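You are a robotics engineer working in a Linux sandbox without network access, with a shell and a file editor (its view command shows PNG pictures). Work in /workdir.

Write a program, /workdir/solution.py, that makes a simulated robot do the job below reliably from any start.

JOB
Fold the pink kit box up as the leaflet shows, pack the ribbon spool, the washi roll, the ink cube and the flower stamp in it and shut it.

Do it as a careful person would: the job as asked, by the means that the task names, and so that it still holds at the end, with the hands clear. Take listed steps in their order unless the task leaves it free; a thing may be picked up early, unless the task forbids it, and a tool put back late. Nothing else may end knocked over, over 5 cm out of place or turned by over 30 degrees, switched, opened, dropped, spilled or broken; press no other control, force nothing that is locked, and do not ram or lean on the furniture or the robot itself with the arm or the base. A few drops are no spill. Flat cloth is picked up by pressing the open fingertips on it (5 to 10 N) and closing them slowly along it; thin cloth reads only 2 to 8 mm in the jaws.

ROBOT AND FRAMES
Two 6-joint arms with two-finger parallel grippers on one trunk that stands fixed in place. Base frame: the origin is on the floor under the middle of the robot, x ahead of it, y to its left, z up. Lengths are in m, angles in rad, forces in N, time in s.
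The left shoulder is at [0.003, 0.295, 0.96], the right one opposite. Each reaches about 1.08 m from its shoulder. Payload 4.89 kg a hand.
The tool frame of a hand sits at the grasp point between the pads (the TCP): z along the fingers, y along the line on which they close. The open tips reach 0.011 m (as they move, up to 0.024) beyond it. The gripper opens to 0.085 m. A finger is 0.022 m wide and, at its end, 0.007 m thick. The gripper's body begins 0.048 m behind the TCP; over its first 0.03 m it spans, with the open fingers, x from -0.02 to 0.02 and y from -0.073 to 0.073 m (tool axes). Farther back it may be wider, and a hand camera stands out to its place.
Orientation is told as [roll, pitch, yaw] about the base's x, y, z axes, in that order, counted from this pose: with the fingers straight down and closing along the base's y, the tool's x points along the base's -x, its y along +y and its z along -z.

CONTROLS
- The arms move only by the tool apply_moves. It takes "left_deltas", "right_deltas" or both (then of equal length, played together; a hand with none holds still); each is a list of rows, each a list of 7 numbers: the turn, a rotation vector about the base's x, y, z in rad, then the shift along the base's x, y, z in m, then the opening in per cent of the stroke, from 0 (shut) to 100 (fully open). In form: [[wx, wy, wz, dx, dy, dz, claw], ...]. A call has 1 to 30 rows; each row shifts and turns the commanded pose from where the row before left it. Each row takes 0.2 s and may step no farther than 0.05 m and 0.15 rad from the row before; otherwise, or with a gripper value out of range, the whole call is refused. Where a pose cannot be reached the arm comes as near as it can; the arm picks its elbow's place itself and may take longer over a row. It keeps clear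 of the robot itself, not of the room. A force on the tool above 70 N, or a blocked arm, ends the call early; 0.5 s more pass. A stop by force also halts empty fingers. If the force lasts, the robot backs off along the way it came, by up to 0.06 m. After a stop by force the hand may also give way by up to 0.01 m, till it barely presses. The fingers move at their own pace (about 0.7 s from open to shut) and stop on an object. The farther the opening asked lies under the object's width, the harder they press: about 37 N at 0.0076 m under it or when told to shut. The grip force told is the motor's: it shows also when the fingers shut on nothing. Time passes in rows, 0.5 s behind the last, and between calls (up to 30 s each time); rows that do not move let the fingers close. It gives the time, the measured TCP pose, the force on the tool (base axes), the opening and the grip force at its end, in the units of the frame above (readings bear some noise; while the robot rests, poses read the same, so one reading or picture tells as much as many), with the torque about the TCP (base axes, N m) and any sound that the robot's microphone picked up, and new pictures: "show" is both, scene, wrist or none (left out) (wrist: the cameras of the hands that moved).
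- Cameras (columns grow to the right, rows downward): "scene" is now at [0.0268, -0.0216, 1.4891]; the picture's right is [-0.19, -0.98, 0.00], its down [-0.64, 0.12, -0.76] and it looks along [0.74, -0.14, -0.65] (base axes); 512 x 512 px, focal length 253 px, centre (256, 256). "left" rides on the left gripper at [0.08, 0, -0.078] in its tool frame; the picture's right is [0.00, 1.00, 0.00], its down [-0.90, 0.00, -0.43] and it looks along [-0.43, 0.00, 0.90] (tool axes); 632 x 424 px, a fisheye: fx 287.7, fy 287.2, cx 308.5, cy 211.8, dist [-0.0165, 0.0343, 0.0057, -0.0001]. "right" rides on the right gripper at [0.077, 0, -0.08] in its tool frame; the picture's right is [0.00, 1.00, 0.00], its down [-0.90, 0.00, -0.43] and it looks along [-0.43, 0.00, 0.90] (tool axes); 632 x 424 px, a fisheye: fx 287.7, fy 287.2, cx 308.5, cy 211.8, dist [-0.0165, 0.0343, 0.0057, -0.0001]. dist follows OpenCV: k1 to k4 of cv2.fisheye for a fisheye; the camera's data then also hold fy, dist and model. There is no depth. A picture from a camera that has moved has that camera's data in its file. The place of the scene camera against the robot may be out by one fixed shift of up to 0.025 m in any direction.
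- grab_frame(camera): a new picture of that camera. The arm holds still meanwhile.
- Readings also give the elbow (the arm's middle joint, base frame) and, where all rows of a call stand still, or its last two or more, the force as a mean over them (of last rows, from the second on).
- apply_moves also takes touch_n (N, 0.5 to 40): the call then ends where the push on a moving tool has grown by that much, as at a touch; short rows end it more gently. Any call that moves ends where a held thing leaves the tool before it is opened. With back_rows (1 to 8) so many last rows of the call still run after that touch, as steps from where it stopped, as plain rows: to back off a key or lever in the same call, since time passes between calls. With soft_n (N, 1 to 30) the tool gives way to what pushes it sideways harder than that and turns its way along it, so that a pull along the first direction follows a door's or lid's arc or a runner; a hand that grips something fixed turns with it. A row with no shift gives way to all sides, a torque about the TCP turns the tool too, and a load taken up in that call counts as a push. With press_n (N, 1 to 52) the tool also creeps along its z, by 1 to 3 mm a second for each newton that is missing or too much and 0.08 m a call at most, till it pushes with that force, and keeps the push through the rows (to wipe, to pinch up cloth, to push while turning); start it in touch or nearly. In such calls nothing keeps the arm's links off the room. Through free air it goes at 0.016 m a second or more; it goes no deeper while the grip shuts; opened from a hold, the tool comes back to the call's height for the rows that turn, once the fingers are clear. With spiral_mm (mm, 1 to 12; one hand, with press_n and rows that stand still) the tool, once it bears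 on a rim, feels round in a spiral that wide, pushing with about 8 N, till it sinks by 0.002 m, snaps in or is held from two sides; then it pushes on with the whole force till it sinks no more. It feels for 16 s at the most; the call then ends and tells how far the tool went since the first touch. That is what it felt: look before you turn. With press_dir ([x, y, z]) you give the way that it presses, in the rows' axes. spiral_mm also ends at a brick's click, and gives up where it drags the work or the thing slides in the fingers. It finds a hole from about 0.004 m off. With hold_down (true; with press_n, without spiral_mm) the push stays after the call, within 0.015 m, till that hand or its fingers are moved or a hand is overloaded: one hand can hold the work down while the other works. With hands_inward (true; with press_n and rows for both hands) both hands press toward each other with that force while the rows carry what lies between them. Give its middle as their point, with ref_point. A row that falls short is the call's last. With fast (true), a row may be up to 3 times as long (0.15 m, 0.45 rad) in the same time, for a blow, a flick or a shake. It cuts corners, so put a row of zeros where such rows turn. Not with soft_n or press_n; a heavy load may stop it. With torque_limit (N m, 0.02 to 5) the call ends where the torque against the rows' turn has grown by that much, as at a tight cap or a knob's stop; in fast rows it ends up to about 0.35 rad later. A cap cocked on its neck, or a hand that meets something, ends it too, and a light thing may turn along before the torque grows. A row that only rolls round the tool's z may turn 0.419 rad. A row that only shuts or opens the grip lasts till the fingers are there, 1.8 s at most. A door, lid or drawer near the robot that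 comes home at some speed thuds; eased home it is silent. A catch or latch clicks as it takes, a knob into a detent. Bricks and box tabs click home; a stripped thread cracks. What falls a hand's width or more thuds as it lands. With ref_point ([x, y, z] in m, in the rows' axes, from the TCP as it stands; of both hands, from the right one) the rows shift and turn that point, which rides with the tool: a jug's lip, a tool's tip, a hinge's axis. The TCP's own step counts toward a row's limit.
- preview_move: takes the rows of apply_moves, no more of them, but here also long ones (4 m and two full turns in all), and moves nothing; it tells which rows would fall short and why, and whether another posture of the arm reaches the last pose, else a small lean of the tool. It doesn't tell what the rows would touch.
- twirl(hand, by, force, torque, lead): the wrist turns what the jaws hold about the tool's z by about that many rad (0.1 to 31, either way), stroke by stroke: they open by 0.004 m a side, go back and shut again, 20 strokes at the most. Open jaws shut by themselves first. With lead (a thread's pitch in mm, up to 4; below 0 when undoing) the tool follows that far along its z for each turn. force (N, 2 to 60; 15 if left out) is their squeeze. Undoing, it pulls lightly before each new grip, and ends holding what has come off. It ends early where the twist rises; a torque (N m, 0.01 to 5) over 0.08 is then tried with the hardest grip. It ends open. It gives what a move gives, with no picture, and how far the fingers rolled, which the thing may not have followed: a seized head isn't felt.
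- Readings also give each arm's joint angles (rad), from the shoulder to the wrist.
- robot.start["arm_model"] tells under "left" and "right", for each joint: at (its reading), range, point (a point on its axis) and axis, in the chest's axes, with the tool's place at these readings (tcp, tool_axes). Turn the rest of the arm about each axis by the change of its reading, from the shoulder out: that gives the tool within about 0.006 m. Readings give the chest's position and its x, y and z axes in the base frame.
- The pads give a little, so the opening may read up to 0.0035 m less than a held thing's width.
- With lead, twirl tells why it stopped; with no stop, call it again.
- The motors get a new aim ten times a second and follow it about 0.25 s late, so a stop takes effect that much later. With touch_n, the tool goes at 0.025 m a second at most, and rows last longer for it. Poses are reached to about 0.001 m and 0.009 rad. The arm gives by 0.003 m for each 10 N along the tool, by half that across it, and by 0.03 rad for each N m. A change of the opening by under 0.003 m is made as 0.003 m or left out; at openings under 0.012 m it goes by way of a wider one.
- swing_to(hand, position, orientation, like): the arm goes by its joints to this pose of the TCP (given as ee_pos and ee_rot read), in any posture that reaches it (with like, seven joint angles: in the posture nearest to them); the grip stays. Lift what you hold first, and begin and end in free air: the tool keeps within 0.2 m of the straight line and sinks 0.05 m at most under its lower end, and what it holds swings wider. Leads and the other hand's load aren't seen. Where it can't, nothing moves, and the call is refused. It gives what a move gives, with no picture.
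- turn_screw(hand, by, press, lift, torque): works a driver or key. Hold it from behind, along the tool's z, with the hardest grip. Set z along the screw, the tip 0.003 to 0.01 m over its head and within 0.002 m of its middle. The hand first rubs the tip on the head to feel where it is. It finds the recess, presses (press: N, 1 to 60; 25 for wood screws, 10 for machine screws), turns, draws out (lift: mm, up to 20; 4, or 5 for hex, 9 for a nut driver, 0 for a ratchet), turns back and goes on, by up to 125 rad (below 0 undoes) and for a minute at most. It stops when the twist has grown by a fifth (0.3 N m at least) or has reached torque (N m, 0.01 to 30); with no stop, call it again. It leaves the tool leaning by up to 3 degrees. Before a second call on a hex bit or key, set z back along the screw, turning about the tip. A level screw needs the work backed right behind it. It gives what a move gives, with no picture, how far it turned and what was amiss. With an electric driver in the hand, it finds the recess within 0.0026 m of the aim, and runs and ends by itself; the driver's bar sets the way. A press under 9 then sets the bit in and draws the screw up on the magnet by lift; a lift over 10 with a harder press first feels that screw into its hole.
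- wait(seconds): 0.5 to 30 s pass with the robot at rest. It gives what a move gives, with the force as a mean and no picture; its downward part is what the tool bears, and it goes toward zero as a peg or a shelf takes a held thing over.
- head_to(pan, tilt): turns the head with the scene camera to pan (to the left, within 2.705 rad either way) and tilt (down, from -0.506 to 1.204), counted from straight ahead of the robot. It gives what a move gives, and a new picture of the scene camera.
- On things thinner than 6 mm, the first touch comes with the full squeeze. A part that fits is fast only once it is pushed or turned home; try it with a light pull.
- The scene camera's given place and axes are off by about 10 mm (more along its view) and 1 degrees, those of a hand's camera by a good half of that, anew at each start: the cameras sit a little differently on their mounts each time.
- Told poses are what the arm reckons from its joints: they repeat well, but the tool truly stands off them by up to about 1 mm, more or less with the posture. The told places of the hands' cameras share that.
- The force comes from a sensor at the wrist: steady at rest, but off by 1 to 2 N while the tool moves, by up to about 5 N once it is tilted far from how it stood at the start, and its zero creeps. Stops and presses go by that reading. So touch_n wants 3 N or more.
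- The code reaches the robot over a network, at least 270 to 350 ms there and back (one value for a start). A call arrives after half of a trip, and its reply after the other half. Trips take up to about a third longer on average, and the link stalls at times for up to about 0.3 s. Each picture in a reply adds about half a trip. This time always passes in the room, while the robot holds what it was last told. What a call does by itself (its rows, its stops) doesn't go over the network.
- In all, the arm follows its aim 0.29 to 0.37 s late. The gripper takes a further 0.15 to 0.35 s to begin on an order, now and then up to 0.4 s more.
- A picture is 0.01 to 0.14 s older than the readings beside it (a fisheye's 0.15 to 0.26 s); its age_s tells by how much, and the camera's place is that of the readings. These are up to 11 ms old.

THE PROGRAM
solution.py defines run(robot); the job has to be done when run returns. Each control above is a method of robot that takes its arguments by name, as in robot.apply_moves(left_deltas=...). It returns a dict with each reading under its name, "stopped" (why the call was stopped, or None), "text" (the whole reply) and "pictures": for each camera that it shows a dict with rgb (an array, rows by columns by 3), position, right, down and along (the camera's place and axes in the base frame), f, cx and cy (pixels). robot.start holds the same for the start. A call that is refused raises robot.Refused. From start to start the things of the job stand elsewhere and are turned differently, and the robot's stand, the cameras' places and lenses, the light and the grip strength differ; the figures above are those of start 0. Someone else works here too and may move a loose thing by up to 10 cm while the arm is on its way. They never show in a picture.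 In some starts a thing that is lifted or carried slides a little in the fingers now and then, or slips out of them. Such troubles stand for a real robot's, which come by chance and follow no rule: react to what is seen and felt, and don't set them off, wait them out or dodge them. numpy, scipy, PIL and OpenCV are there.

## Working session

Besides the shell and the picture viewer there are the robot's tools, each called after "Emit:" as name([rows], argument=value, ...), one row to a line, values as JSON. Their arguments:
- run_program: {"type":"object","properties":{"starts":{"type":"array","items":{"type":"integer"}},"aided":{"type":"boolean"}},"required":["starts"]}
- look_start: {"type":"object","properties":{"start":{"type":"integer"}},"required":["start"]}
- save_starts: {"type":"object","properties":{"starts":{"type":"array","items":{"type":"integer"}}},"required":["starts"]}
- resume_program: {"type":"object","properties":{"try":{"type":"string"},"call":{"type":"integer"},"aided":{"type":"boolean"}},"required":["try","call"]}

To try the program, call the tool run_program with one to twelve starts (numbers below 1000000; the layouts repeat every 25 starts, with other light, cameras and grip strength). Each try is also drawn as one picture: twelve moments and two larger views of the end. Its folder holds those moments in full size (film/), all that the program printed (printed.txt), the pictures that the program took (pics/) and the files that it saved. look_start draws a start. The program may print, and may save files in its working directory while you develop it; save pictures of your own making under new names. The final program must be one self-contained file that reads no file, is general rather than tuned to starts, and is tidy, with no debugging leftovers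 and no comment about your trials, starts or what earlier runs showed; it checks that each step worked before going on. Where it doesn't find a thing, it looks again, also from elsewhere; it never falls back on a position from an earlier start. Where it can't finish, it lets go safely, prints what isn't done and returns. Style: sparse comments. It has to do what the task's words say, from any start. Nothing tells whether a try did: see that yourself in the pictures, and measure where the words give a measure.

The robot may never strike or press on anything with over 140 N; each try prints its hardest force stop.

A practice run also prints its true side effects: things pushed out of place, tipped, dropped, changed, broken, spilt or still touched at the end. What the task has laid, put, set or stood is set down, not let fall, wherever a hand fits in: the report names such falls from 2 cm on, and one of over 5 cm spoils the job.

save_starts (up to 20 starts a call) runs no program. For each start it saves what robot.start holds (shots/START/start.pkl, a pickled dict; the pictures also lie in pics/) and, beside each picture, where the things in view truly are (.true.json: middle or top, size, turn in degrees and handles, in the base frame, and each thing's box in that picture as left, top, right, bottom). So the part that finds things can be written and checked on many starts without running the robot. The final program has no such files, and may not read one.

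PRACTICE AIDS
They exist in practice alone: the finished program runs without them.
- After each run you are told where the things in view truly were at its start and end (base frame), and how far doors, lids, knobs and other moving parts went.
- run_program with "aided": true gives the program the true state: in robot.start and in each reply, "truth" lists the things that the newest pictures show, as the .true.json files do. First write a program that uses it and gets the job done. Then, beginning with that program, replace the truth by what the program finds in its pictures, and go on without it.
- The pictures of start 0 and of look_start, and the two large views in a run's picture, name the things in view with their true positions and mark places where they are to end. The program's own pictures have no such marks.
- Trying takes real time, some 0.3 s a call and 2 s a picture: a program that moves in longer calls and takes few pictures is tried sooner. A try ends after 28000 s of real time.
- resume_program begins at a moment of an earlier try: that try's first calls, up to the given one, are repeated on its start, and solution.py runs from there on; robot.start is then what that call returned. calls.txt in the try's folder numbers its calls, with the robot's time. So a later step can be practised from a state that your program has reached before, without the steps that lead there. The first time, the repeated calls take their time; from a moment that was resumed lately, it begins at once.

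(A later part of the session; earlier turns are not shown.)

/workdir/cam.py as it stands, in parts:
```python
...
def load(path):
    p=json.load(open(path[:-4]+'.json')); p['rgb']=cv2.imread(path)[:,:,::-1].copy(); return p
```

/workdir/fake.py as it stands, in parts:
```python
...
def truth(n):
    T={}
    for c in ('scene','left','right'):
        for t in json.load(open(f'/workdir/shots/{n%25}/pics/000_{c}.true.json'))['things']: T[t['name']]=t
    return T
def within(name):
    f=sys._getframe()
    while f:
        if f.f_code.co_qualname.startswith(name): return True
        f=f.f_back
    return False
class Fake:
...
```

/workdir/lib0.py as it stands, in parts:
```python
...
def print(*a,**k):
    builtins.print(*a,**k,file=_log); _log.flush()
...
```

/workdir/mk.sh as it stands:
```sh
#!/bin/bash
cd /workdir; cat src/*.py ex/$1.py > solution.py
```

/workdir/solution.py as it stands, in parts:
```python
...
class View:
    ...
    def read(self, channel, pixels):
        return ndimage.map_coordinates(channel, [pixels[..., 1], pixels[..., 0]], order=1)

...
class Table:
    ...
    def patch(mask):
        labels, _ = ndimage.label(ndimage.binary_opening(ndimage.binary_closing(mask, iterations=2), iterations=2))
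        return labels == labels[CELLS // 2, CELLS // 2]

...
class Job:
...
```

View /workdir/runs/036_start506/film.png

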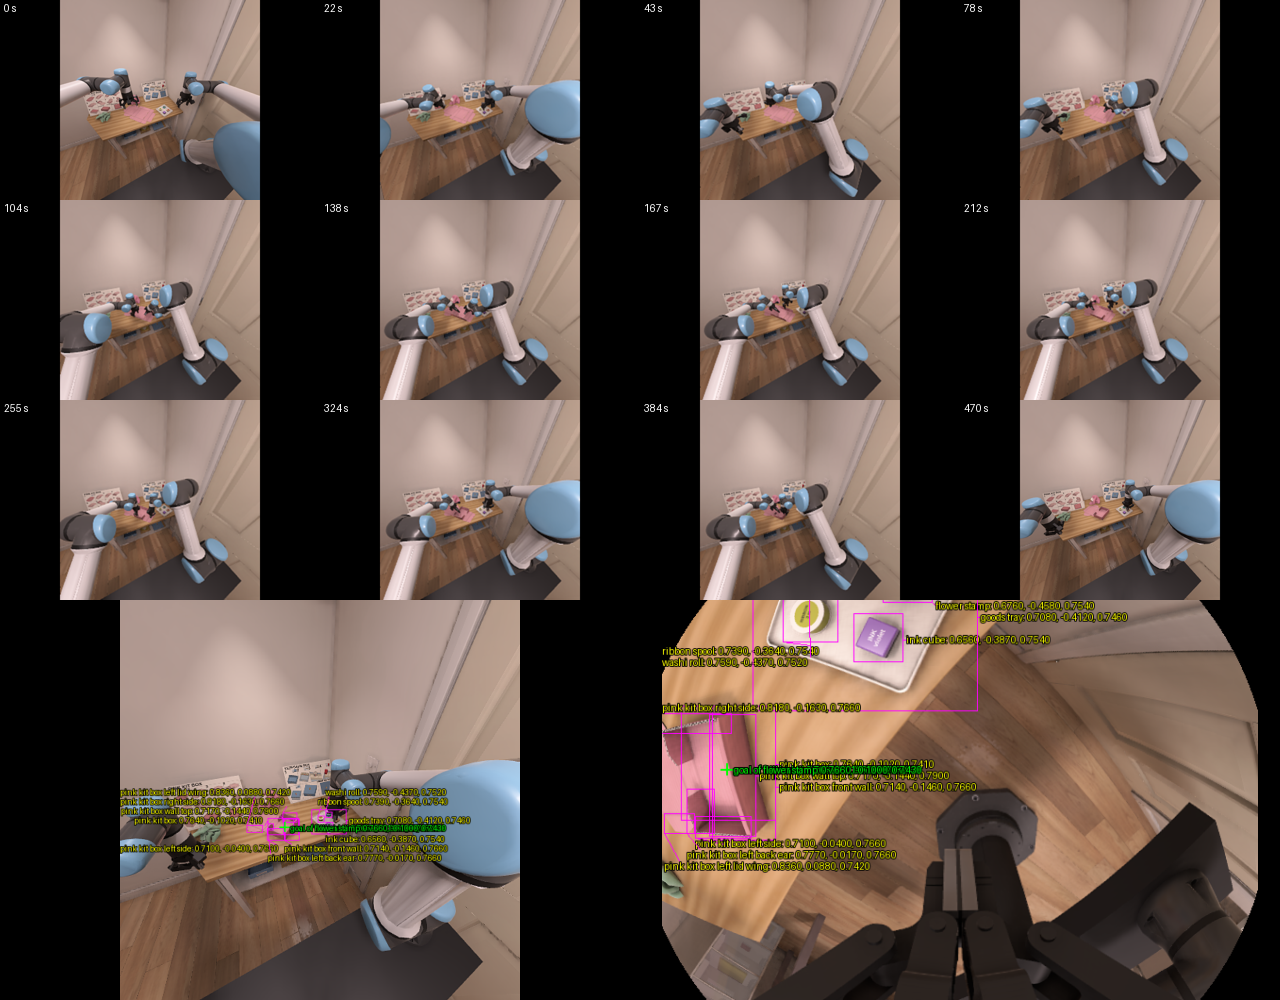

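```bash
cd /workdir; for s in 506 511 516 517; do echo == $s; ls runs/036_start$s/pics | grep png | tail -16 | tr '\n' ' '; echo; done; for s in 511 517; do echo == $s; tail -42 runs/036_start$s/calls.txt | awk '{printf "%s:%s:%s  ", $1,$2,substr($4,1,5)}'; echo; done; cat runs/036_start506/pics/$(ls runs/036_start506/pics | grep json | tail -1) | head -c 900
```

```text
== 506
126_left.png 135_right.png 139_left.png 143_left.png 153_right.png 176_right.png 181_left.png 184_left.png 186_left.png 190_left.png 192_left.png 195_left.png 197_left.png 201_left.png 203_left.png 206_left.png 
== 511
123_right.png 127_right.png 130_right.png 138_left.png 147_left.png 150_left.png 153_left.png 165_right.png 186_right.png 190_left.png 198_left.png 202_left.png 205_left.png 208_left.png 212_left.png 215_left.png 
== 516
106_right.png 109_right.png 118_left.png 121_left.png 125_left.png 133_right.png 136_left.png 140_left.png 151_right.png 164_right.png 185_right.png 189_right.png 198_right.png 202_left.png 204_left.png 206_left.png 
== 517
118_right.png 122_right.png 130_left.png 138_left.png 142_left.png 145_left.png 156_right.png 166_right.png 187_right.png 194_left.png 202_left.png 205_left.png 209_left.png 212_left.png 215_left.png 219_left.png 
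== 511
136:424.9:apply  137:426.6:apply  138:428.2:apply  139:430.3:apply  140:432.6:apply  141:436.1:apply  142:437.8:apply  143:439.4:apply  144:441.1:apply  145:443.4:apply  146:449.3:apply  147:451.7:apply  148:453.9:apply  149:455.9:apply  150:456.3:grab_  151:458.9:apply  152:462.1:apply  153:466.6:apply  154:467.0:grab_  155:471.2:apply  156:477.1:apply  157:487.0:wait  158:490.7:apply  159:493.6:apply  160:495.9:apply  161:496.2:grab_  162:500.9:apply  163:504.9:apply  164:505.4:grab_  165:510.4:apply  166:514.5:apply  167:514.9:grab_  168:520.3:apply  169:524.2:apply  170:524.6:grab_  171:529.9:apply  172:534.3:apply  173:534.7:grab_  174:539.9:apply  175:543.9:apply  176:544.3:grab_  177:549.8:apply  
== 517
141:428.2:apply  142:430.1:apply  143:432.3:apply  144:435.6:apply  145:437.1:apply  146:438.7:apply  147:440.2:apply  148:441.7:apply  149:447.3:apply  150:449.6:apply  151:451.5:apply  152:454.3:apply  153:454.6:grab_  154:457.2:apply  155:465.0:apply  156:469.6:apply  157:476.8:apply  158:479.3:apply  159:479.6:grab_  160:483.6:apply  161:489.3:apply  162:499.1:wait  163:502.7:apply  164:505.8:apply  165:507.9:apply  166:508.2:grab_  167:513.6:apply  168:518.0:apply  169:518.4:grab_  170:523.7:apply  171:528.7:apply  172:529.0:grab_  173:533.8:apply  174:538.5:apply  175:538.9:grab_  176:543.5:apply  177:548.4:apply  178:548.8:grab_  179:553.8:apply  180:558.8:apply  181:559.1:grab_  182:564.2:apply  
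{"position": [0.7641, -0.0509, 1.0081], "right": [-0.6543, 0.7429, -0.1415], "down": [0.6134, 0.6308, 0.4753], "along": [0.4424, 0.2241, -0.8684], "f": 287.7, "cx": 308.5, "cy": 211.8, "fy": 287.2, "dist": [-0.0165, 0.0343, 0.0057, -0.0001], "model": "fisheye", "age_s": 0.173}
```

```bash
cd /workdir; cat > pics.py <<'EOF'
import sys,glob,cv2,numpy as np
cols,sc=int(sys.argv[1]),float(sys.argv[2]); ims=[]
for a in sys.argv[3:]:
    run,ns=a.split(':')
    for n in ns.split(','):
        f=glob.glob(f'runs/{run}/pics/{int(n):03d}_*.png')[0]; im=cv2.imread(f)
        im=cv2.resize(im,(int(632*sc),int(424*sc)),interpolation=cv2.INTER_AREA); cv2.putText(im,f'{run[-3:]} {f.split("/")[-1]}',(4,14),0,.45,(0,255,255),1); ims.append(im)
while len(ims)%cols: ims.append(ims[0]*0)
cv2.imwrite('v.png',np.vstack([np.hstack(ims[i:i+cols]) for i in range(0,len(ims),cols)]))
EOF
python3 pics.py 3 0.7 036_start506:176,181,184 036_start511:186,190,198 036_start516:185,189,198 036_start517:187,194,202
```

```text
(no output)
```

View /workdir/v.png

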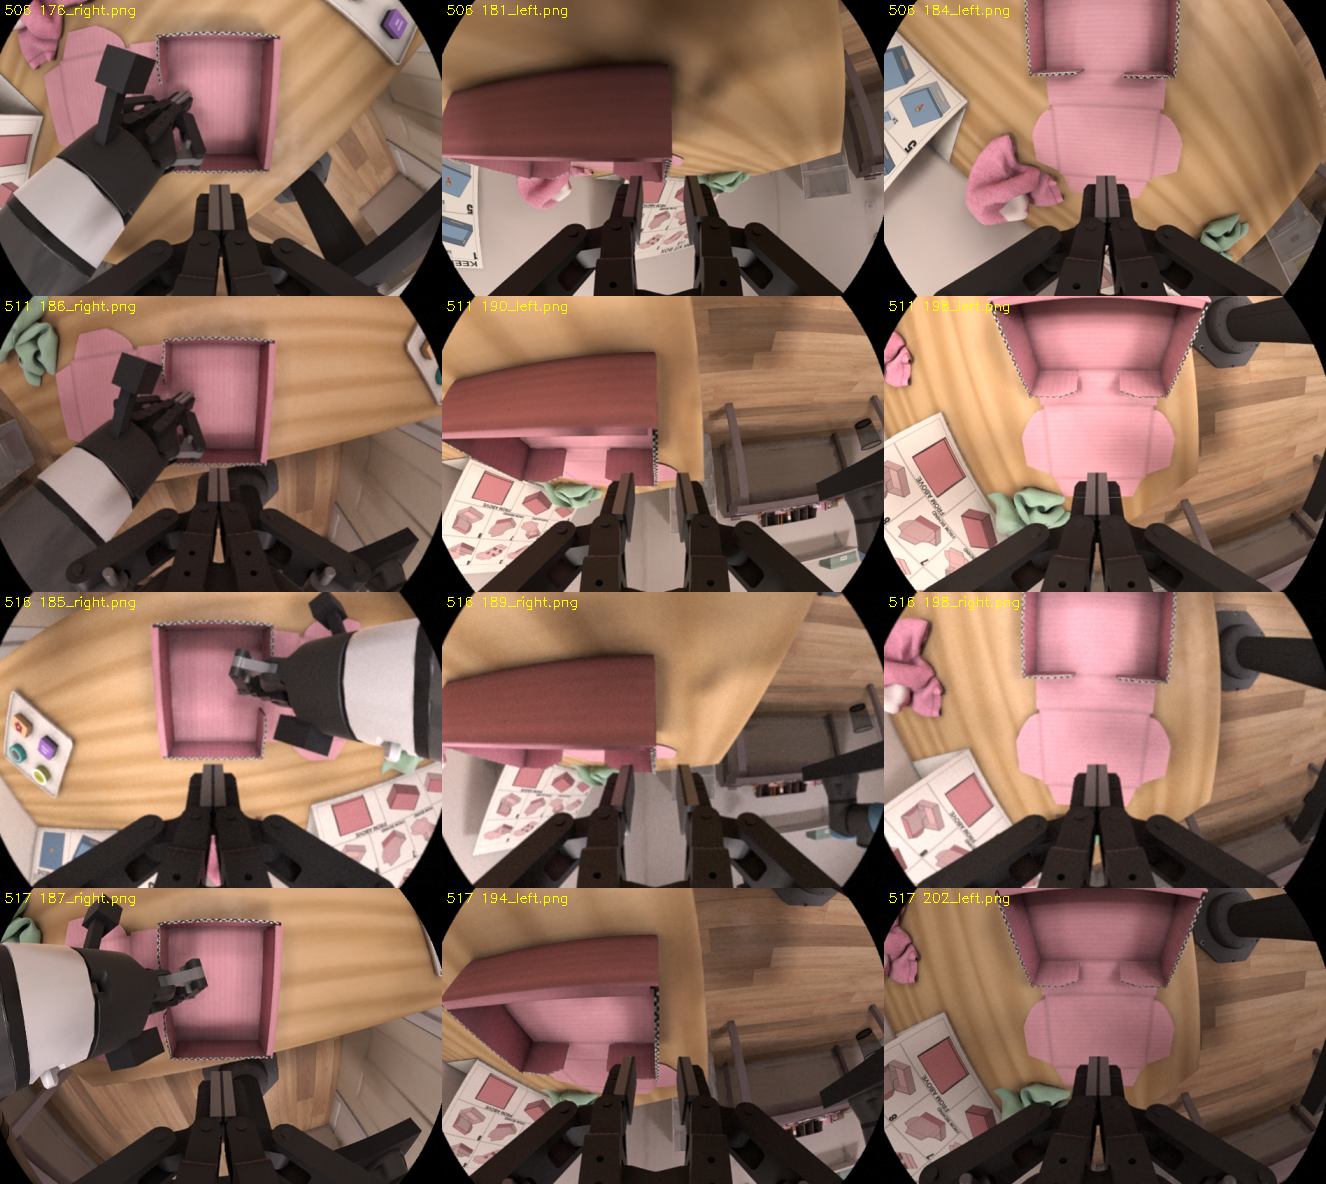

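```bash
cd /workdir; cat fakeall.sh; cat fake.py 2>/dev/null | head -120; cat ex/dbg.py; ls runs | awk -F_ '{print $1}' | uniq -c | tail -12
```

```text
#!/bin/bash
cd /workdir; export OMP_NUM_THREADS=1 OPENBLAS_NUM_THREADS=1
echo ${@:-100 101 104 107 108 109 113 114 115 119 121 123} | xargs -n1 -P2 python3 fake.py
for n in ${@:-100 101 104 107 108 109 113 114 115 119 121 123}; do echo "--- $n"; grep -E "haul|ROUTE_|FAKE|SETBACK|END|Error|Failed" /tmp/fake_start$n/log.txt | cut -c1-150 | awk '{k=$1 $2} k!=p||$1!="FAKE"{print} {p=k}' | head -14; done
"""Kinematic stand-in for the robot: checks that a plan runs through."""
import sys,os,pickle,json,glob,types,numpy as np
sys.path.insert(0,'/workdir'); import cam
from scipy.spatial.transform import Rotation
def truth(n):
    T={}
    for c in ('scene','left','right'):
        for t in json.load(open(f'/workdir/shots/{n%25}/pics/000_{c}.true.json'))['things']: T[t['name']]=t
    return T
def within(name):
    f=sys._getframe()
    while f:
        if f.f_code.co_qualname.startswith(name): return True
        f=f.f_back
    return False
class Fake:
    class Refused(Exception): pass
    def __init__(s,n,G):
        s.G=G; s.start=pickle.load(open(f'/workdir/shots/{n%25}/start.pkl','rb'))
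        s.st=dict(s.start); s.st['pictures']={}; s.st['text']=''
    def apply_moves(s,left_deltas=None,right_deltas=None,show='none',**k):
        s.st['stopped']=None; G=s.G; job=s.job
        s.st['text']='heard: click'*(within('RollFront'))
        for h,rows in (('left',left_deltas),('right',right_deltas)):
            if not rows: continue
            p=np.array(s.st[h+'_ee_pos']); R=Rotation.from_euler('xyz',s.st[h+'_ee_rot'])
            assert len(rows)<=30
            for r in rows:
                assert np.linalg.norm(r[:3])<=.15 and np.linalg.norm(r[3:6])<=.05,r
                p=p+r[3:6]; R=Rotation.from_rotvec(r[:3])*R
                pose=(p,R.as_matrix()@G['DOWN'],r[6]*.85)
                if G['ease'](h,pose)<-0.0045: G['LOG']('   FAKE unreachable',h,p.round(3)); continue
                o=G['OTHER'][h]; b=G['body_balls'](h,*pose,0.02)
                g=G['gap'](b,job.arms.balls(o))
                if g<-0.002: G['LOG']('   FAKE arms touch %.3f'%g,h,p.round(3))
                if job.table and job.table.room_to_walls(b)<-0.005: G['LOG']('   FAKE wall %.3f'%job.table.room_to_walls(b),h,p.round(3))
            if 'touch_n' in k and (k['touch_n']<5): p=p+[0,0,0.004]; s.st['stopped']='as much as was asked'
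            if 'press_n' in k: p=p-[0,0,0.005]
            s.st[h+'_wrist_force']=[0,0,k.get('press_n',0)]
            w=rows[-1][6]*0.00085; grip=0.02<w<0.04 and within('Pack.pick') or len(job.arms.load[h])
            s.st[h+'_ee_pos']=list(p); s.st[h+'_ee_rot']=list(R.as_euler('xyz')); s.st[h+'_gripper_width']=w+0.004*bool(grip); s.st[h+'_finger_force']=30*bool(grip)
            n=len(rows)
        s.st['time']+=n*0.2+0.9
        return dict(s.st)
    def wait(s,seconds): s.st['time']+=seconds; return dict(s.st)
    def grab_frame(s,camera): s.st['time']+=0.6; return dict(s.st,pictures={})
def patch(G,robot,n):
    Job=G['Job']
    def survey(job):
        robot.job=job
        d,m=pickle.load(open(f'/tmp/cal{n}.pkl','rb')); job.box=G['Box'](d['place'][:2].tolist()+[0.74],d['yaw']); job.mounts.update(m)
        views=[]
        for f in sorted(glob.glob(f'/workdir/runs/024_start{n}/pics/*.png')):
            b=f.split('/')[-1][:-4]
            if b[:3] in('000','001'): continue
            p=cam.load(f); p['position']=np.array(p['position']); views.append(G['View'](b[4:],p,job.mounts))
        job.table=G['Table'](views[:9],job.box); T=truth(n)
        job.items=[G['Item'](g,T[g.name]['centre'][:2]+[0.744+g.height/1000],np.radians(T[g.name]['yaw'])) for g in G['GOODS']]
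        for h in G['HANDS']: job.park(h)
    def picture(job,c): job.arms.call('grab_frame',camera=c); return types.SimpleNamespace(name=c)
    def locate(job,view,strict): job.box=job.box.folded(job.outcomes[0]); job.outcomes=[{}]; return True
    def sight(job,view,item,span):
        real=next(i for i in job.items if i.good is item.good)
        if np.linalg.norm((real.top-item.top)[:2])>span: return False
        item.seen=True; return True
    Job.survey,Job.picture,Job.locate,Job.sight,Job.confirm=survey,picture,locate,sight,lambda job,*h:None
    G['Arms'].call=G['_call']
    G['REP']=lambda *a:None; G['CHECKPOINT']=lambda job:G['LOG']('   cpu %.1f'%G['_time'].process_time())
if __name__=='__main__':
    for n in map(int,sys.argv[1:]):
        d=f'/tmp/fake_start{n}'; os.makedirs(d,exist_ok=True); os.chdir(d)
        G={}; exec(compile(open('/workdir/solution.py').read(),'solution.py','exec'),G)
        r=Fake(n,G); patch(G,r,n); G['run'](r)
_route=Arms.route
def route(self,hand,goal,clearance,floor,margin):
    w=_route(self,hand,goal,clearance,floor,margin)
    if w is None:
        LOG('ROUTE FAIL',hand,self.aim[hand][0].round(3),yaw_and_lean(self.aim[hand][1]),'->',goal[0].round(3),yaw_and_lean(goal[1]),margin,'gap',gap(body_balls(hand,*goal),self.balls(OTHER[hand])), 'other',self.aim[OTHER[hand]][0].round(3))
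    return w
Arms.route=route
      4 025
     12 026
      1 027
      1 028
     12 029
      1 030
     12 031
     12 032
      1 033
     12 034
      1 035
     12 036
```

```bash
cd /workdir; cat cam.py; ls runs/036_start511/pics | grep png | head -14 | tr '\n' ' '; python3 - <<'EOF'
import glob,re,collections,os
d=collections.defaultdict(list)
for r in sorted(glob.glob('runs/0[23]*_start*')):
    n=int(r.split('start')[1]); 
    if len(glob.glob(r+'/pics/*.png'))>13 and r[5:8] not in ('027','028','030','033','035'): d[n%25].append(r[5:].replace('_start',':'))
for k in sorted(d): print(k,d[k])
EOF
```

```text
import numpy as np, cv2, json, pickle
def rays(p,uv):
    uv=np.atleast_2d(np.asarray(uv,float))
    if p.get('model')=='fisheye':
        K=np.array([[p['f'],0,p['cx']],[0,p['fy'],p['cy']],[0,0,1]])
        n=cv2.fisheye.undistortPoints(uv[None],K,np.array(p['dist'],float))[0]
    else: n=(uv-[p['cx'],p['cy']])/p['f']
    return n[:,:1]*np.array(p['right'])+n[:,1:]*np.array(p['down'])+np.array(p['along'])
def onplane(p,uv,z):
    r=rays(p,uv); o=np.array(p['position']); return o+r*((z-o[2])/r[:,2:])
def project(p,P):
    d=np.asarray(P,float)-np.array(p['position'])
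    x,y,z=d@np.array(p['right']),d@np.array(p['down']),d@np.array(p['along'])
    if p.get('model')=='fisheye':
        r=np.hypot(x,y)+1e-12; t=np.arctan2(r,z); k=p['dist']
        td=t*(1+k[0]*t**2+k[1]*t**4+k[2]*t**6+k[3]*t**8)
        return np.stack([p['cx']+p['f']*td*x/r,p['cy']+p['fy']*td*y/r],-1)
    return np.stack([p['cx']+p['f']*x/z,p['cy']+p['f']*y/z],-1)
def load(path):
    p=json.load(open(path[:-4]+'.json')); p['rgb']=cv2.imread(path)[:,:,::-1].copy(); return p
000_left.png 000_right.png 000_scene.png 001_scene.png 005_left.png 008_left.png 010_left.png 013_left.png 017_right.png 020_right.png 022_right.png 025_right.png 035_scene.png 039_left.png 0 ['024:100', '025:200', '031:250', '034:400']
1 ['024:101', '026:201', '029:226', '031:251', '034:401']
2 ['026:202', '032:302', '036:502']
3 ['026:203', '032:303', '036:503']
4 ['025:204', '031:254', '034:404']
5 ['026:205', '032:305', '036:505']
6 ['026:206', '032:306', '036:506']
7 ['029:232', '031:257', '032:307', '034:407']
8 ['024:108', '026:208', '032:308', '034:408']
9 ['025:209', '031:259', '034:409']
10 ['026:210', '032:310', '034:410']
11 ['029:211', '031:261', '036:511']
12 ['020:12', '021:12', '022:12', '022:37', '022:62', '022:87', '023:62', '029:212', '031:262', '034:412', '034:437']
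13 ['026:213', '032:313', '036:513']
14 ['024:114', '025:214', '031:264', '036:514']
15 ['024:115', '026:215', '029:240', '031:265', '034:415']
16 ['029:216', '032:316', '036:516']
17 ['026:217', '032:317', '036:517']
18 ['029:218', '031:268', '036:518']
19 ['029:219', '031:269', '034:419', '036:519']
20 ['029:220', '032:320', '036:520']
21 ['024:121', '029:221', '032:321', '034:421']
22 ['029:222']
23 ['024:123', '026:223']
24 ['029:224', '031:274']
```

```bash
cd /workdir; cat > replay.py <<'EOF'
"""replay.py [free] RUN_startS...: the dev build on a run's saved pictures (in order), moves by the kinematic stand-in.
With `free`, only the survey uses pictures."""
import sys,os,glob,pickle,numpy as np
sys.path.insert(0,'/workdir'); import cam,fake
class Done(BaseException): pass
def go(run,free):
    n=int(run.split('start')[1]); d=f'/tmp/rp_{run}'; os.makedirs(d,exist_ok=True); os.chdir(d)
    G={}; exec(compile(open('/workdir/solution.py').read(),'solution.py','exec'),G)
    r=fake.Fake(n,G); Job=G['Job']
    files=[f for f in sorted(glob.glob(f'/workdir/runs/{run}/pics/*.png')) if '/000_' not in f]
    real={k:getattr(Job,k) for k in ('survey','picture','locate','sight','confirm')}
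    fake.patch(G,r,n); faked={k:getattr(Job,k) for k in real}
    for k,v in real.items(): setattr(Job,k,v)
    def picture(job,c):
        if not files: G['LOG']('END of pictures'); raise Done
        f=files.pop(0); p=cam.load(f); p['position']=np.array(p['position']); G['NCALL'][0]=int(f.split('/')[-1][:3])
        name=f.split('_')[-1][:-4]
        if name!=c:
            G['LOG']('DIVERGED',f,c)
            if not fake.within('Job.survey'): raise Done
        elif c!='scene' and np.linalg.norm(job.arms.aim[c][0]+job.arms.aim[c][1]@G['CAMERA']-p['position'])>0.02 and not fake.within('Job.survey'): G['LOG']('ELSEWHERE',f[-14:])
        return G['View'](name,p,job.mounts,job.tints[name])
    def feel(job,hand): job.box.place[2]=0.74
    def survey(job):
        r.job=job; real['survey'](job)
        if free:
            T=fake.truth(n)
            job.items=[G['Item'](g,T[g.name]['centre'][:2]+[0.744+g.height/1000],np.radians(T[g.name]['yaw'])) for g in G['GOODS']]
            for k,v in faked.items(): setattr(Job,k,v)
    Job.picture,Job.feel_level,Job.survey=picture,feel,survey
    try: G['run'](r)
    except Done: pass
    return G
if __name__=='__main__':
    a=sys.argv[1:]; free=a[0]=='free'
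    for run in a[free:]: go(run,free)
EOF
./mk.sh dbg; export OMP_NUM_THREADS=1 OPENBLAS_NUM_THREADS=1; time (echo 036_start506 036_start511 036_start516 036_start517 | xargs -n1 -P2 python3 replay.py); for s in 506 511 516 517; do echo "=== $s"; grep -v "cpu" /tmp/rp_036_start$s/log.txt | sed -n '/roll the front/,$p' | cut -c1-230 | head -30; done
```

```text
Stopped: it went wrong time and again. Not done: fold the back wall; fold a wing of the lid; fold a wing of the lid; fold the lid's flap; stand the box upright; pack the goods; tuck the flap in and shut the lid.
Stopped: the box cannot be made out in the pictures. Not done: fold the back wall; fold a wing of the lid; fold a wing of the lid; fold the lid's flap; stand the box upright; pack the goods; tuck the flap in and shut the lid.
Stopped: it went wrong time and again. Not done: fold a wing of the lid; fold a wing of the lid; fold the lid's flap; stand the box upright; pack the goods; tuck the flap in and shut the lid.
Stopped: it went wrong time and again. Not done: fold a wing of the lid; fold a wing of the lid; fold the lid's flap; stand the box upright; pack the goods; tuck the flap in and shut the lid.
=== 506
== t305 roll the front wall over and lock its tabs right 0.0079 ((0, 45, 2.8), array([2.09, 0.42, 0.7 ]))
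  #176 locate right [ 0.767 -0.101] -48.8  doubt 1.2 discord 0.00 [   4  822 1006  915  422  479  834] n134 fit Ls=90 Rs=89 Lfe=90 Rfe=90 Lbe=86 Rbe=86 front=87 top=90 inner=90 | true None 
== t347 fold the back wall left 0.0077 None
  #181 confirm left [ 0.764 -0.101] -48.7  doubt 0.6 apart 2.8 discord 0.37 n104
SETBACK the box has been moved
  #184 locate left [ 0.765 -0.101] -48.6  doubt 1.4 discord 0.01 [317  61 106] n107 fit Ls=89 Rs=89 Lfe=90 Rfe=90 Lbe=86 Rbe=86 front=90 top=90 inner=90 | true None 
== t361 fold the back wall left 0.0105 None
  #186 confirm left [ 0.764 -0.101] -48.7  doubt 0.6 apart 1.3 discord 0.36 n103
SETBACK the box has been moved
  #190 locate left [ 0.765 -0.102] -48.6  doubt 1.4 discord 0.00 [315  61 106] n111 fit Ls=89 Rs=89 Lfe=90 Rfe=90 Lbe=86 Rbe=86 front=90 top=90 inner=90 | true None 
== t369 fold the back wall left 0.0104 None
  #192 confirm left [ 0.764 -0.102] -48.7  doubt 0.6 apart 1.6 discord 0.35 n107
SETBACK the box has been moved
  #195 locate left [ 0.765 -0.102] -48.6  doubt 1.4 discord 0.00 [317  63 107] n110 fit Ls=89 Rs=90 Lfe=90 Rfe=90 Lbe=86 Rbe=86 front=90 top=90 inner=90 | true None 
== t377 fold the back wall left 0.0108 None
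  #197 confirm left [ 0.764 -0.101] -48.7  doubt 0.6 apart 1.3 discord 0.37 n104
SETBACK the box has been moved
  #201 locate left [ 0.765 -0.101] -48.6  doubt 1.4 discord 0.01 [321  61 102] n112 fit Ls=89 Rs=89 Lfe=90 Rfe=90 Lbe=86 Rbe=86 front=90 top=90 inner=90 | true None 
== t385 fold the back wall left 0.0109 None
  #203 confirm left [ 0.764 -0.101] -48.7  doubt 0.6 apart 1.3 discord 0.36 n107
SETBACK the box has been moved
  #206 locate left [ 0.765 -0.101] -48.7  doubt 1.4 discord 0.00 [316  61 101] n112 fit Ls=89 Rs=89 Lfe=90 Rfe=90 Lbe=86 Rbe=86 front=90 top=90 inner=90 | true None 
Traceback (most recent call last):
  File "solution.py", line 1761, in run
    job.work()
    ~~~~~~~~^^
  File "solution.py", line 1735, in work
    raise Failed("it went wrong time and again")
Failed: it went wrong time and again

=== 511
== t338 roll the front wall over and lock its tabs right 0.0079 ((0, 45, 2.8), array([2.09, 0.42, 0.7 ]))
  #186 locate right [0.694 0.009] -13.2  doubt 1.2 discord 0.01 [ 21 833 975 898 543 479 782] n145 fit Ls=90 Rs=89 Lfe=90 Rfe=90 Lbe=86 Rbe=86 front=86 top=90 inner=90 | true None 
== t376 fold the back wall left 0.02 None
ROUTE FAIL left [0.708 0.05  0.797] (np.float64(2.565078515873773), array([-0.12257299,  0.40171615])) -> [ 0.606 -0.008  0.823] (np.float64(1.340603250439639), array([-0.15971586, -0.68153565])) 0.025 gap 0.021413804174577722 oth
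  #190 confirm left [0.694 0.008] -13.0  doubt 0.6 apart 1.1 discord 0.01 n153
  #198 locate left [0.695 0.01 ] -13.3  doubt 1.7 discord 0.00 [ 24 195 286] n100 fit Ls=89 Rs=90 Lfe=90 Rfe=90 Lbe=86 Rbe=86 front=90 top=90 inner=90 base=42 | true None 
== t410 fold a wing of the lid left 0.0061 ((30, 135, 2.8), array([5.76, 0.42, 3.14]))
ROUTE FAIL right [ 0.495 -0.27   0.97 ] (np.float64(2.912930924808388), array([-0., -0.])) -> [0.755 0.135 0.821] (np.float64(2.3856644906936326), array([ 0.30560677, -0.28810502])) 0.025 gap -0.007958731955369492 other [0.723 0.1
ROUTE FAIL right [ 0.495 -0.27   0.97 ] (np.float64(2.912930924808388), array([-0., -0.])) -> [0.755 0.135 0.821] (np.float64(2.3856644906936326), array([ 0.30560677, -0.28810502])) 0.0 gap 0.03 other [0.498 0.279 0.97 ]
ROUTE FAIL right [ 0.495 -0.27   0.97 ] (np.float64(2.912930924808388), array([-0., -0.])) -> [0.755 0.135 0.821] (np.float64(2.3856644906936326), array([ 0.30560677, -0.28810502])) 0.0 gap 0.03 other [0.498 0.279 0.97 ]
ROUTE FAIL right [ 0.495 -0.27   0.97 ] (np.float64(2.912930924808388), array([-0., -0.])) -> [0.755 0.135 0.821] (np.float64(2.3856644906936326), array([ 0.30560677, -0.28810502])) 0.0 gap 0.03 other [0.498 0.279 0.97 ]
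SETBACK no free way for the right hand
  #202 locate left [0.695 0.011] -13.3  doubt 1.6 discord 0.00 [ 16 173] n97 fit Ls=89 Rs=89 Lfe=90 Rfe=90 Lbe=86 Rbe=86 front=90 top=90 inner=90 base=42 | true None 
== t415 fold a wing of the lid left 0.0061 ((30, 135, 2.8), array([5.76, 0.42, 3.14]))
ROUTE FAIL right [ 0.495 -0.27   0.97 ] (np.float64(2.912930924808388), array([-0., -0.])) -> [0.755 0.135 0.821] (np.float64(2.385520481180744), array([ 0.30556528, -0.28814903])) 0.025 gap 0.003418841263934628 other [0.732 0.168
ROUTE FAIL right [ 0.495 -0.27   0.97 ] (np.float64(2.912930924808388), array([-0., -0.])) -> [0.755 0.135 0.821] (np.float64(2.385520481180744), array([ 0.30556528, -0.28814903])) 0.0 gap 0.03 other [0.498 0.279 0.97 ]
ROUTE FAIL right [ 0.495 -0.27   0.97 ] (np.float64(2.912930924808388), array([-0., -0.])) -> [0.755 0.135 0.821] (np.float64(2.385520481180744), array([ 0.30556528, -0.28814903])) 0.0 gap 0.03 other [0.498 0.279 0.97 ]
ROUTE FAIL right [ 0.495 -0.27   0.97 ] (np.float64(2.912930924808388), array([-0., -0.])) -> [0.755 0.135 0.821] (np.float64(2.385520481180744), array([ 0.30556528, -0.28814903])) 0.0 gap 0.03 other [0.498 0.279 0.97 ]
SETBACK no free way for the right hand
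  #205 locate left [0.695 0.01 ] -13.3  doubt 1.6 discord 0.01 [ 13 172] n98 fit Ls=89 Rs=89 Lfe=90 Rfe=90 Lbe=86 Rbe=86 front=90 top=90 inner=90 base=42 | true None 
== t421 fold a wing of the lid left 0.0061 ((30, 135, 2.8), array([5.76, 0.42, 3.14]))
ROUTE FAIL right [ 0.495 -0.27   0.97 ] (np.float64(2.912930924808388), array([-0., -0.])) -> [0.755 0.135 0.821] (np.float64(2.3866300259197155), array([ 0.3058848 , -0.28780981])) 0.025 gap 0.003912508612845601 other [0.732 0.16
ROUTE FAIL right [ 0.495 -0.27   0.97 ] (np.float64(2.912930924808388), array([-0., -0.])) -> [0.755 0.135 0.821] (np.float64(2.3866300259197155), array([ 0.3058848 , -0.28780981])) 0.0 gap 0.03 other [0.498 0.279 0.97 ]
ROUTE FAIL right [ 0.495 -0.27   0.97 ] (np.float64(2.912930924808388), array([-0., -0.])) -> [0.755 0.135 0.821] (np.float64(2.3866300259197155), array([ 0.3058848 , -0.28780981])) 0.0 gap 0.03 other [0.498 0.279 0.97 ]
ROUTE FAIL right [ 0.495 -0.27   0.97 ] (np.float64(2.912930924808388), array([-0., -0.])) -> [0.755 0.135 0.821] (np.float64(2.3866300259197155), array([ 0.3058848 , -0.28780981])) 0.0 gap 0.03 other [0.498 0.279 0.97 ]
SETBACK no free way for the right hand
  #208 locate left [0.695 0.01 ] -13.2  doubt 1.6 discord 0.00 [ 16 172] n102 fit Ls=89 Rs=89 Lfe=90 Rfe=90 Lbe=86 Rbe=86 front=90 top=90 inner=90 base=42 | true None 
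== t426 fold a wing of the lid left 0.0061 ((30, 135, 2.8), array([5.76, 0.42, 3.14]))
ROUTE FAIL right [ 0.495 -0.27   0.97 ] (np.float64(2.912930924808388), array([-0., -0.])) -> [0.755 0.135 0.821] (np.float64(2.3872409629432667), array([ 0.30606058, -0.28762288])) 0.025 gap 0.0035131987540757015 other [0.732 0.1
ROUTE FAIL right [ 0.495 -0.27   0.97 ] (np.float64(2.912930924808388), array([-0., -0.])) -> [0.755 0.135 0.821] (np.float64(2.3872409629432667), array([ 0.30606058, -0.28762288])) 0.0 gap 0.03 other [0.498 0.279 0.97 ]
=== 516
== t320 roll the front wall over and lock its tabs right 0.0079 ((0, 45, 2.8), array([ 1.05,  0.42, -0.7 ]))
  #185 locate right [ 0.743 -0.138] -11.4  doubt 1.4 discord 0.00 [   4  845 1003  941  504  503  841] n117 fit Ls=89 Rs=90 Lfe=90 Rfe=90 Lbe=86 Rbe=86 front=89 top=90 inner=90 | true None 
== t358 fold the back wall right 0.02 None
  #189 confirm right [ 0.743 -0.137] -11.4  doubt 0.5 apart 1.3 discord 0.06 n182
  #198 locate right [ 0.751 -0.106] -11.7  doubt 2.2 discord 0.40 [317  16  91] n50 fit Ls=89 Rs=89 Lfe=90 Rfe=90 Lbe=86 Rbe=86 front=90 top=90 inner=90 | true None 
  #198 locate right [ 0.746 -0.105] -15.7  doubt 2.3 discord 0.40 [510  77 147] n49 fit Ls=89 Rs=89 Lfe=90 Rfe=90 Lbe=86 Rbe=86 front=90 top=90 inner=90 | true None 
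ROUTE FAIL left [0.479 0.231 0.97 ] (np.float64(0.14862553141724344), array([0., 0.])) -> [ 0.776 -0.042  0.983] (np.float64(-0.19974655009809464), array([-0., -0.])) 0.025 gap -0.05758647836972994 other [ 0.767 -0.016  0.934]
  #202 locate left [ 0.747 -0.121] -13.3  doubt 1.5 discord 0.37 [360  40  97] n193 fit Ls=89 Rs=90 Lfe=90 Rfe=90 Lbe=86 Rbe=86 front=88 top=90 inner=90 | true None 
  #202 locate left [ 0.748 -0.117] -13.1  doubt 1.6 discord 0.43 [419  27  97] n197 fit Ls=89 Rs=90 Lfe=90 Rfe=90 Lbe=86 Rbe=86 front=84 top=90 inner=90 | true None 
  #204 locate left [ 0.746 -0.121] -13.9  doubt 1.3 discord 0.54 [747  23  91] n110 fit Ls=90 Rs=89 Lfe=90 Rfe=90 Lbe=86 Rbe=86 front=88 top=90 inner=90 | true None 
  #204 locate left [ 0.746 -0.121] -13.9  doubt 1.3 discord 0.54 [749  23  91] n110 fit Ls=90 Rs=89 Lfe=90 Rfe=90 Lbe=86 Rbe=86 front=88 top=90 inner=90 | true None 
  #206 locate left [ 0.74 -0.15] -13.7  doubt 4.3 discord 0.71 [252 578 553] n128 fit Ls=93 Rs=91 Lfe=88 Rfe=88 Lbe=86 Rbe=86 front=90 top=90 inner=90 base=44 | true None 
  #206 locate left [ 0.747 -0.12 ] -13.8  doubt 1.5 discord 0.56 [700  24  73] n183 fit Ls=90 Rs=89 Lfe=90 Rfe=90 Lbe=86 Rbe=86 front=88 top=90 inner=90 | true None 
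Traceback (most recent call last):
  File "solution.py", line 1761, in run
    job.work()
    ~~~~~~~~^^
  File "solution.py", line 1739, in work
    elif self.attempt(step, plan):
         ~~~~~~~~~~~~^^^^^^^^^^^^
  File "solution.py", line 1720, in attempt
    view = self.inspect(step.focus, plan.hand)
  File "solution.py", line 1477, in inspect
    raise Failed("the box cannot be made out in the pictures")
Failed: the box cannot be made out in the pictures

=== 517
== t357 roll the front wall over and lock its tabs right 0.0079 ((0, 45, 2.8), array([2.09, 0.42, 0.7 ]))
  #187 locate right [ 0.698 -0.009] -13.3  doubt 1.4 discord 0.00 [   1  802 1003  913  356  467  804] n95 fit Ls=90 Rs=89 Lfe=90 Rfe=90 Lbe=86 Rbe=86 front=88 top=90 inner=90 | true None 
== t399 fold the back wall left 0.02 None
  #194 confirm left [ 0.698 -0.009] -13.4  doubt 0.5 apart 0.5 discord 0.00 n168
  #202 locate left [ 0.698 -0.007] -13.5  doubt 1.7 discord 0.00 [ 26 177 260] n98 fit Ls=90 Rs=89 Lfe=90 Rfe=90 Lbe=86 Rbe=86 front=90 top=90 inner=90 base=42 | true None 
== t440 fold a wing of the lid left 0.0061 ((30, 135, 2.8), array([5.76, 0.42, 3.14]))
ROUTE FAIL right [ 0.498 -0.28   0.97 ] (np.float64(-2.7766914778936953), array([-0., -0.])) -> [0.758 0.117 0.821] (np.float64(2.3816837398652924), array([ 0.30445748, -0.28931928])) 0.025 gap -0.008888320737429147 other [0.727 0
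ROUTE FAIL right [ 0.498 -0.28   0.97 ] (np.float64(-2.7766914778936953), array([-0., -0.])) -> [0.758 0.117 0.821] (np.float64(2.3816837398652924), array([ 0.30445748, -0.28931928])) 0.0 gap 0.03 other [0.495 0.272 0.97 ]
ROUTE FAIL right [ 0.498 -0.28   0.97 ] (np.float64(-2.7766914778936953), array([-0., -0.])) -> [0.758 0.117 0.821] (np.float64(2.3816837398652924), array([ 0.30445748, -0.28931928])) 0.0 gap 0.03 other [0.495 0.272 0.97 ]
ROUTE FAIL right [ 0.498 -0.28   0.97 ] (np.float64(-2.7766914778936953), array([-0., -0.])) -> [0.758 0.117 0.821] (np.float64(2.3816837398652924), array([ 0.30445748, -0.28931928])) 0.0 gap 0.03 other [0.495 0.272 0.97 ]
SETBACK no free way for the right hand
  #205 locate left [ 0.697 -0.006] -13.6  doubt 1.7 discord 0.01 [ 17 166] n95 fit Ls=89 Rs=89 Lfe=90 Rfe=90 Lbe=86 Rbe=86 front=90 top=90 inner=90 base=43 | true None 
== t446 fold a wing of the lid left 0.0061 ((30, 135, 2.8), array([5.76, 0.42, 3.14]))
ROUTE FAIL right [ 0.498 -0.28   0.97 ] (np.float64(-2.7766914778936953), array([-0., -0.])) -> [0.758 0.118 0.821] (np.float64(2.381116268519141), array([ 0.30429325, -0.289492  ])) 0.025 gap 0.002751253599198847 other [0.736 0.1
ROUTE FAIL right [ 0.498 -0.28   0.97 ] (np.float64(-2.7766914778936953), array([-0., -0.])) -> [0.758 0.118 0.821] (np.float64(2.381116268519141), array([ 0.30429325, -0.289492  ])) 0.0 gap 0.03 other [0.496 0.272 0.97 ]
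ROUTE FAIL right [ 0.498 -0.28   0.97 ] (np.float64(-2.7766914778936953), array([-0., -0.])) -> [0.758 0.118 0.821] (np.float64(2.381116268519141), array([ 0.30429325, -0.289492  ])) 0.0 gap 0.03 other [0.496 0.272 0.97 ]
ROUTE FAIL right [ 0.498 -0.28   0.97 ] (np.float64(-2.7766914778936953), array([-0., -0.])) -> [0.758 0.118 0.821] (np.float64(2.381116268519141), array([ 0.30429325, -0.289492  ])) 0.0 gap 0.03 other [0.496 0.272 0.97 ]
SETBACK no free way for the right hand
  #209 locate left [ 0.698 -0.006] -13.6  doubt 1.7 discord 0.00 [ 18 165] n96 fit Ls=89 Rs=89 Lfe=90 Rfe=90 Lbe=86 Rbe=86 front=90 top=90 inner=90 base=43 | true None 
== t451 fold a wing of the lid left 0.0061 ((30, 135, 2.8), array([5.76, 0.42, 3.14]))
ROUTE FAIL right [ 0.498 -0.28   0.97 ] (np.float64(-2.7766914778936953), array([-0., -0.])) -> [0.758 0.118 0.821] (np.float64(2.381345461454596), array([ 0.30435959, -0.28942225])) 0.025 gap 0.003634075021409876 other [0.735 0.1
ROUTE FAIL right [ 0.498 -0.28   0.97 ] (np.float64(-2.7766914778936953), array([-0., -0.])) -> [0.758 0.118 0.821] (np.float64(2.381345461454596), array([ 0.30435959, -0.28942225])) 0.0 gap 0.03 other [0.496 0.272 0.97 ]
ROUTE FAIL right [ 0.498 -0.28   0.97 ] (np.float64(-2.7766914778936953), array([-0., -0.])) -> [0.758 0.118 0.821] (np.float64(2.381345461454596), array([ 0.30435959, -0.28942225])) 0.0 gap 0.03 other [0.496 0.272 0.97 ]
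ROUTE FAIL right [ 0.498 -0.28   0.97 ] (np.float64(-2.7766914778936953), array([-0., -0.])) -> [0.758 0.118 0.821] (np.float64(2.381345461454596), array([ 0.30435959, -0.28942225])) 0.0 gap 0.03 other [0.496 0.272 0.97 ]
SETBACK no free way for the right hand
  #212 locate left [ 0.698 -0.007] -13.5  doubt 1.7 discord 0.00 [ 18 167] n95 fit Ls=89 Rs=89 Lfe=90 Rfe=90 Lbe=86 Rbe=86 front=90 top=90 inner=90 base=43 | true None 
== t457 fold a wing of the lid left 0.0061 ((30, 135, 2.8), array([5.76, 0.42, 3.14]))
ROUTE FAIL right [ 0.498 -0.28   0.97 ] (np.float64(-2.7766914778936953), array([-0., -0.])) -> [0.759 0.118 0.821] (np.float64(2.381999841450626), array([ 0.30454892, -0.28922302])) 0.025 gap 0.004232430167946945 other [0.736 0.1
ROUTE FAIL right [ 0.498 -0.28   0.97 ] (np.float64(-2.7766914778936953), array([-0., -0.])) -> [0.759 0.118 0.821] (np.float64(2.381999841450626), array([ 0.30454892, -0.28922302])) 0.0 gap 0.03 other [0.496 0.272 0.97 ]
ROUTE FAIL right [ 0.498 -0.28   0.97 ] (np.float64(-2.7766914778936953), array([-0., -0.])) -> [0.759 0.118 0.821] (np.float64(2.381999841450626), array([ 0.30454892, -0.28922302])) 0.0 gap 0.03 other [0.496 0.272 0.97 ]
real	2m15.680s
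user	3m21.313s
sys	0m1.241s
```

```bash
cd /workdir; python3 pics.py 2 1 036_start516:189,202,204,206; ls runs/036_start516/film
```

```text
00_0s.png
01_23s.png
02_50s.png
03_70s.png
04_105s.png
05_140s.png
06_176s.png
07_224s.png
08_281s.png
09_337s.png
10_417s.png
11_493s.png
```

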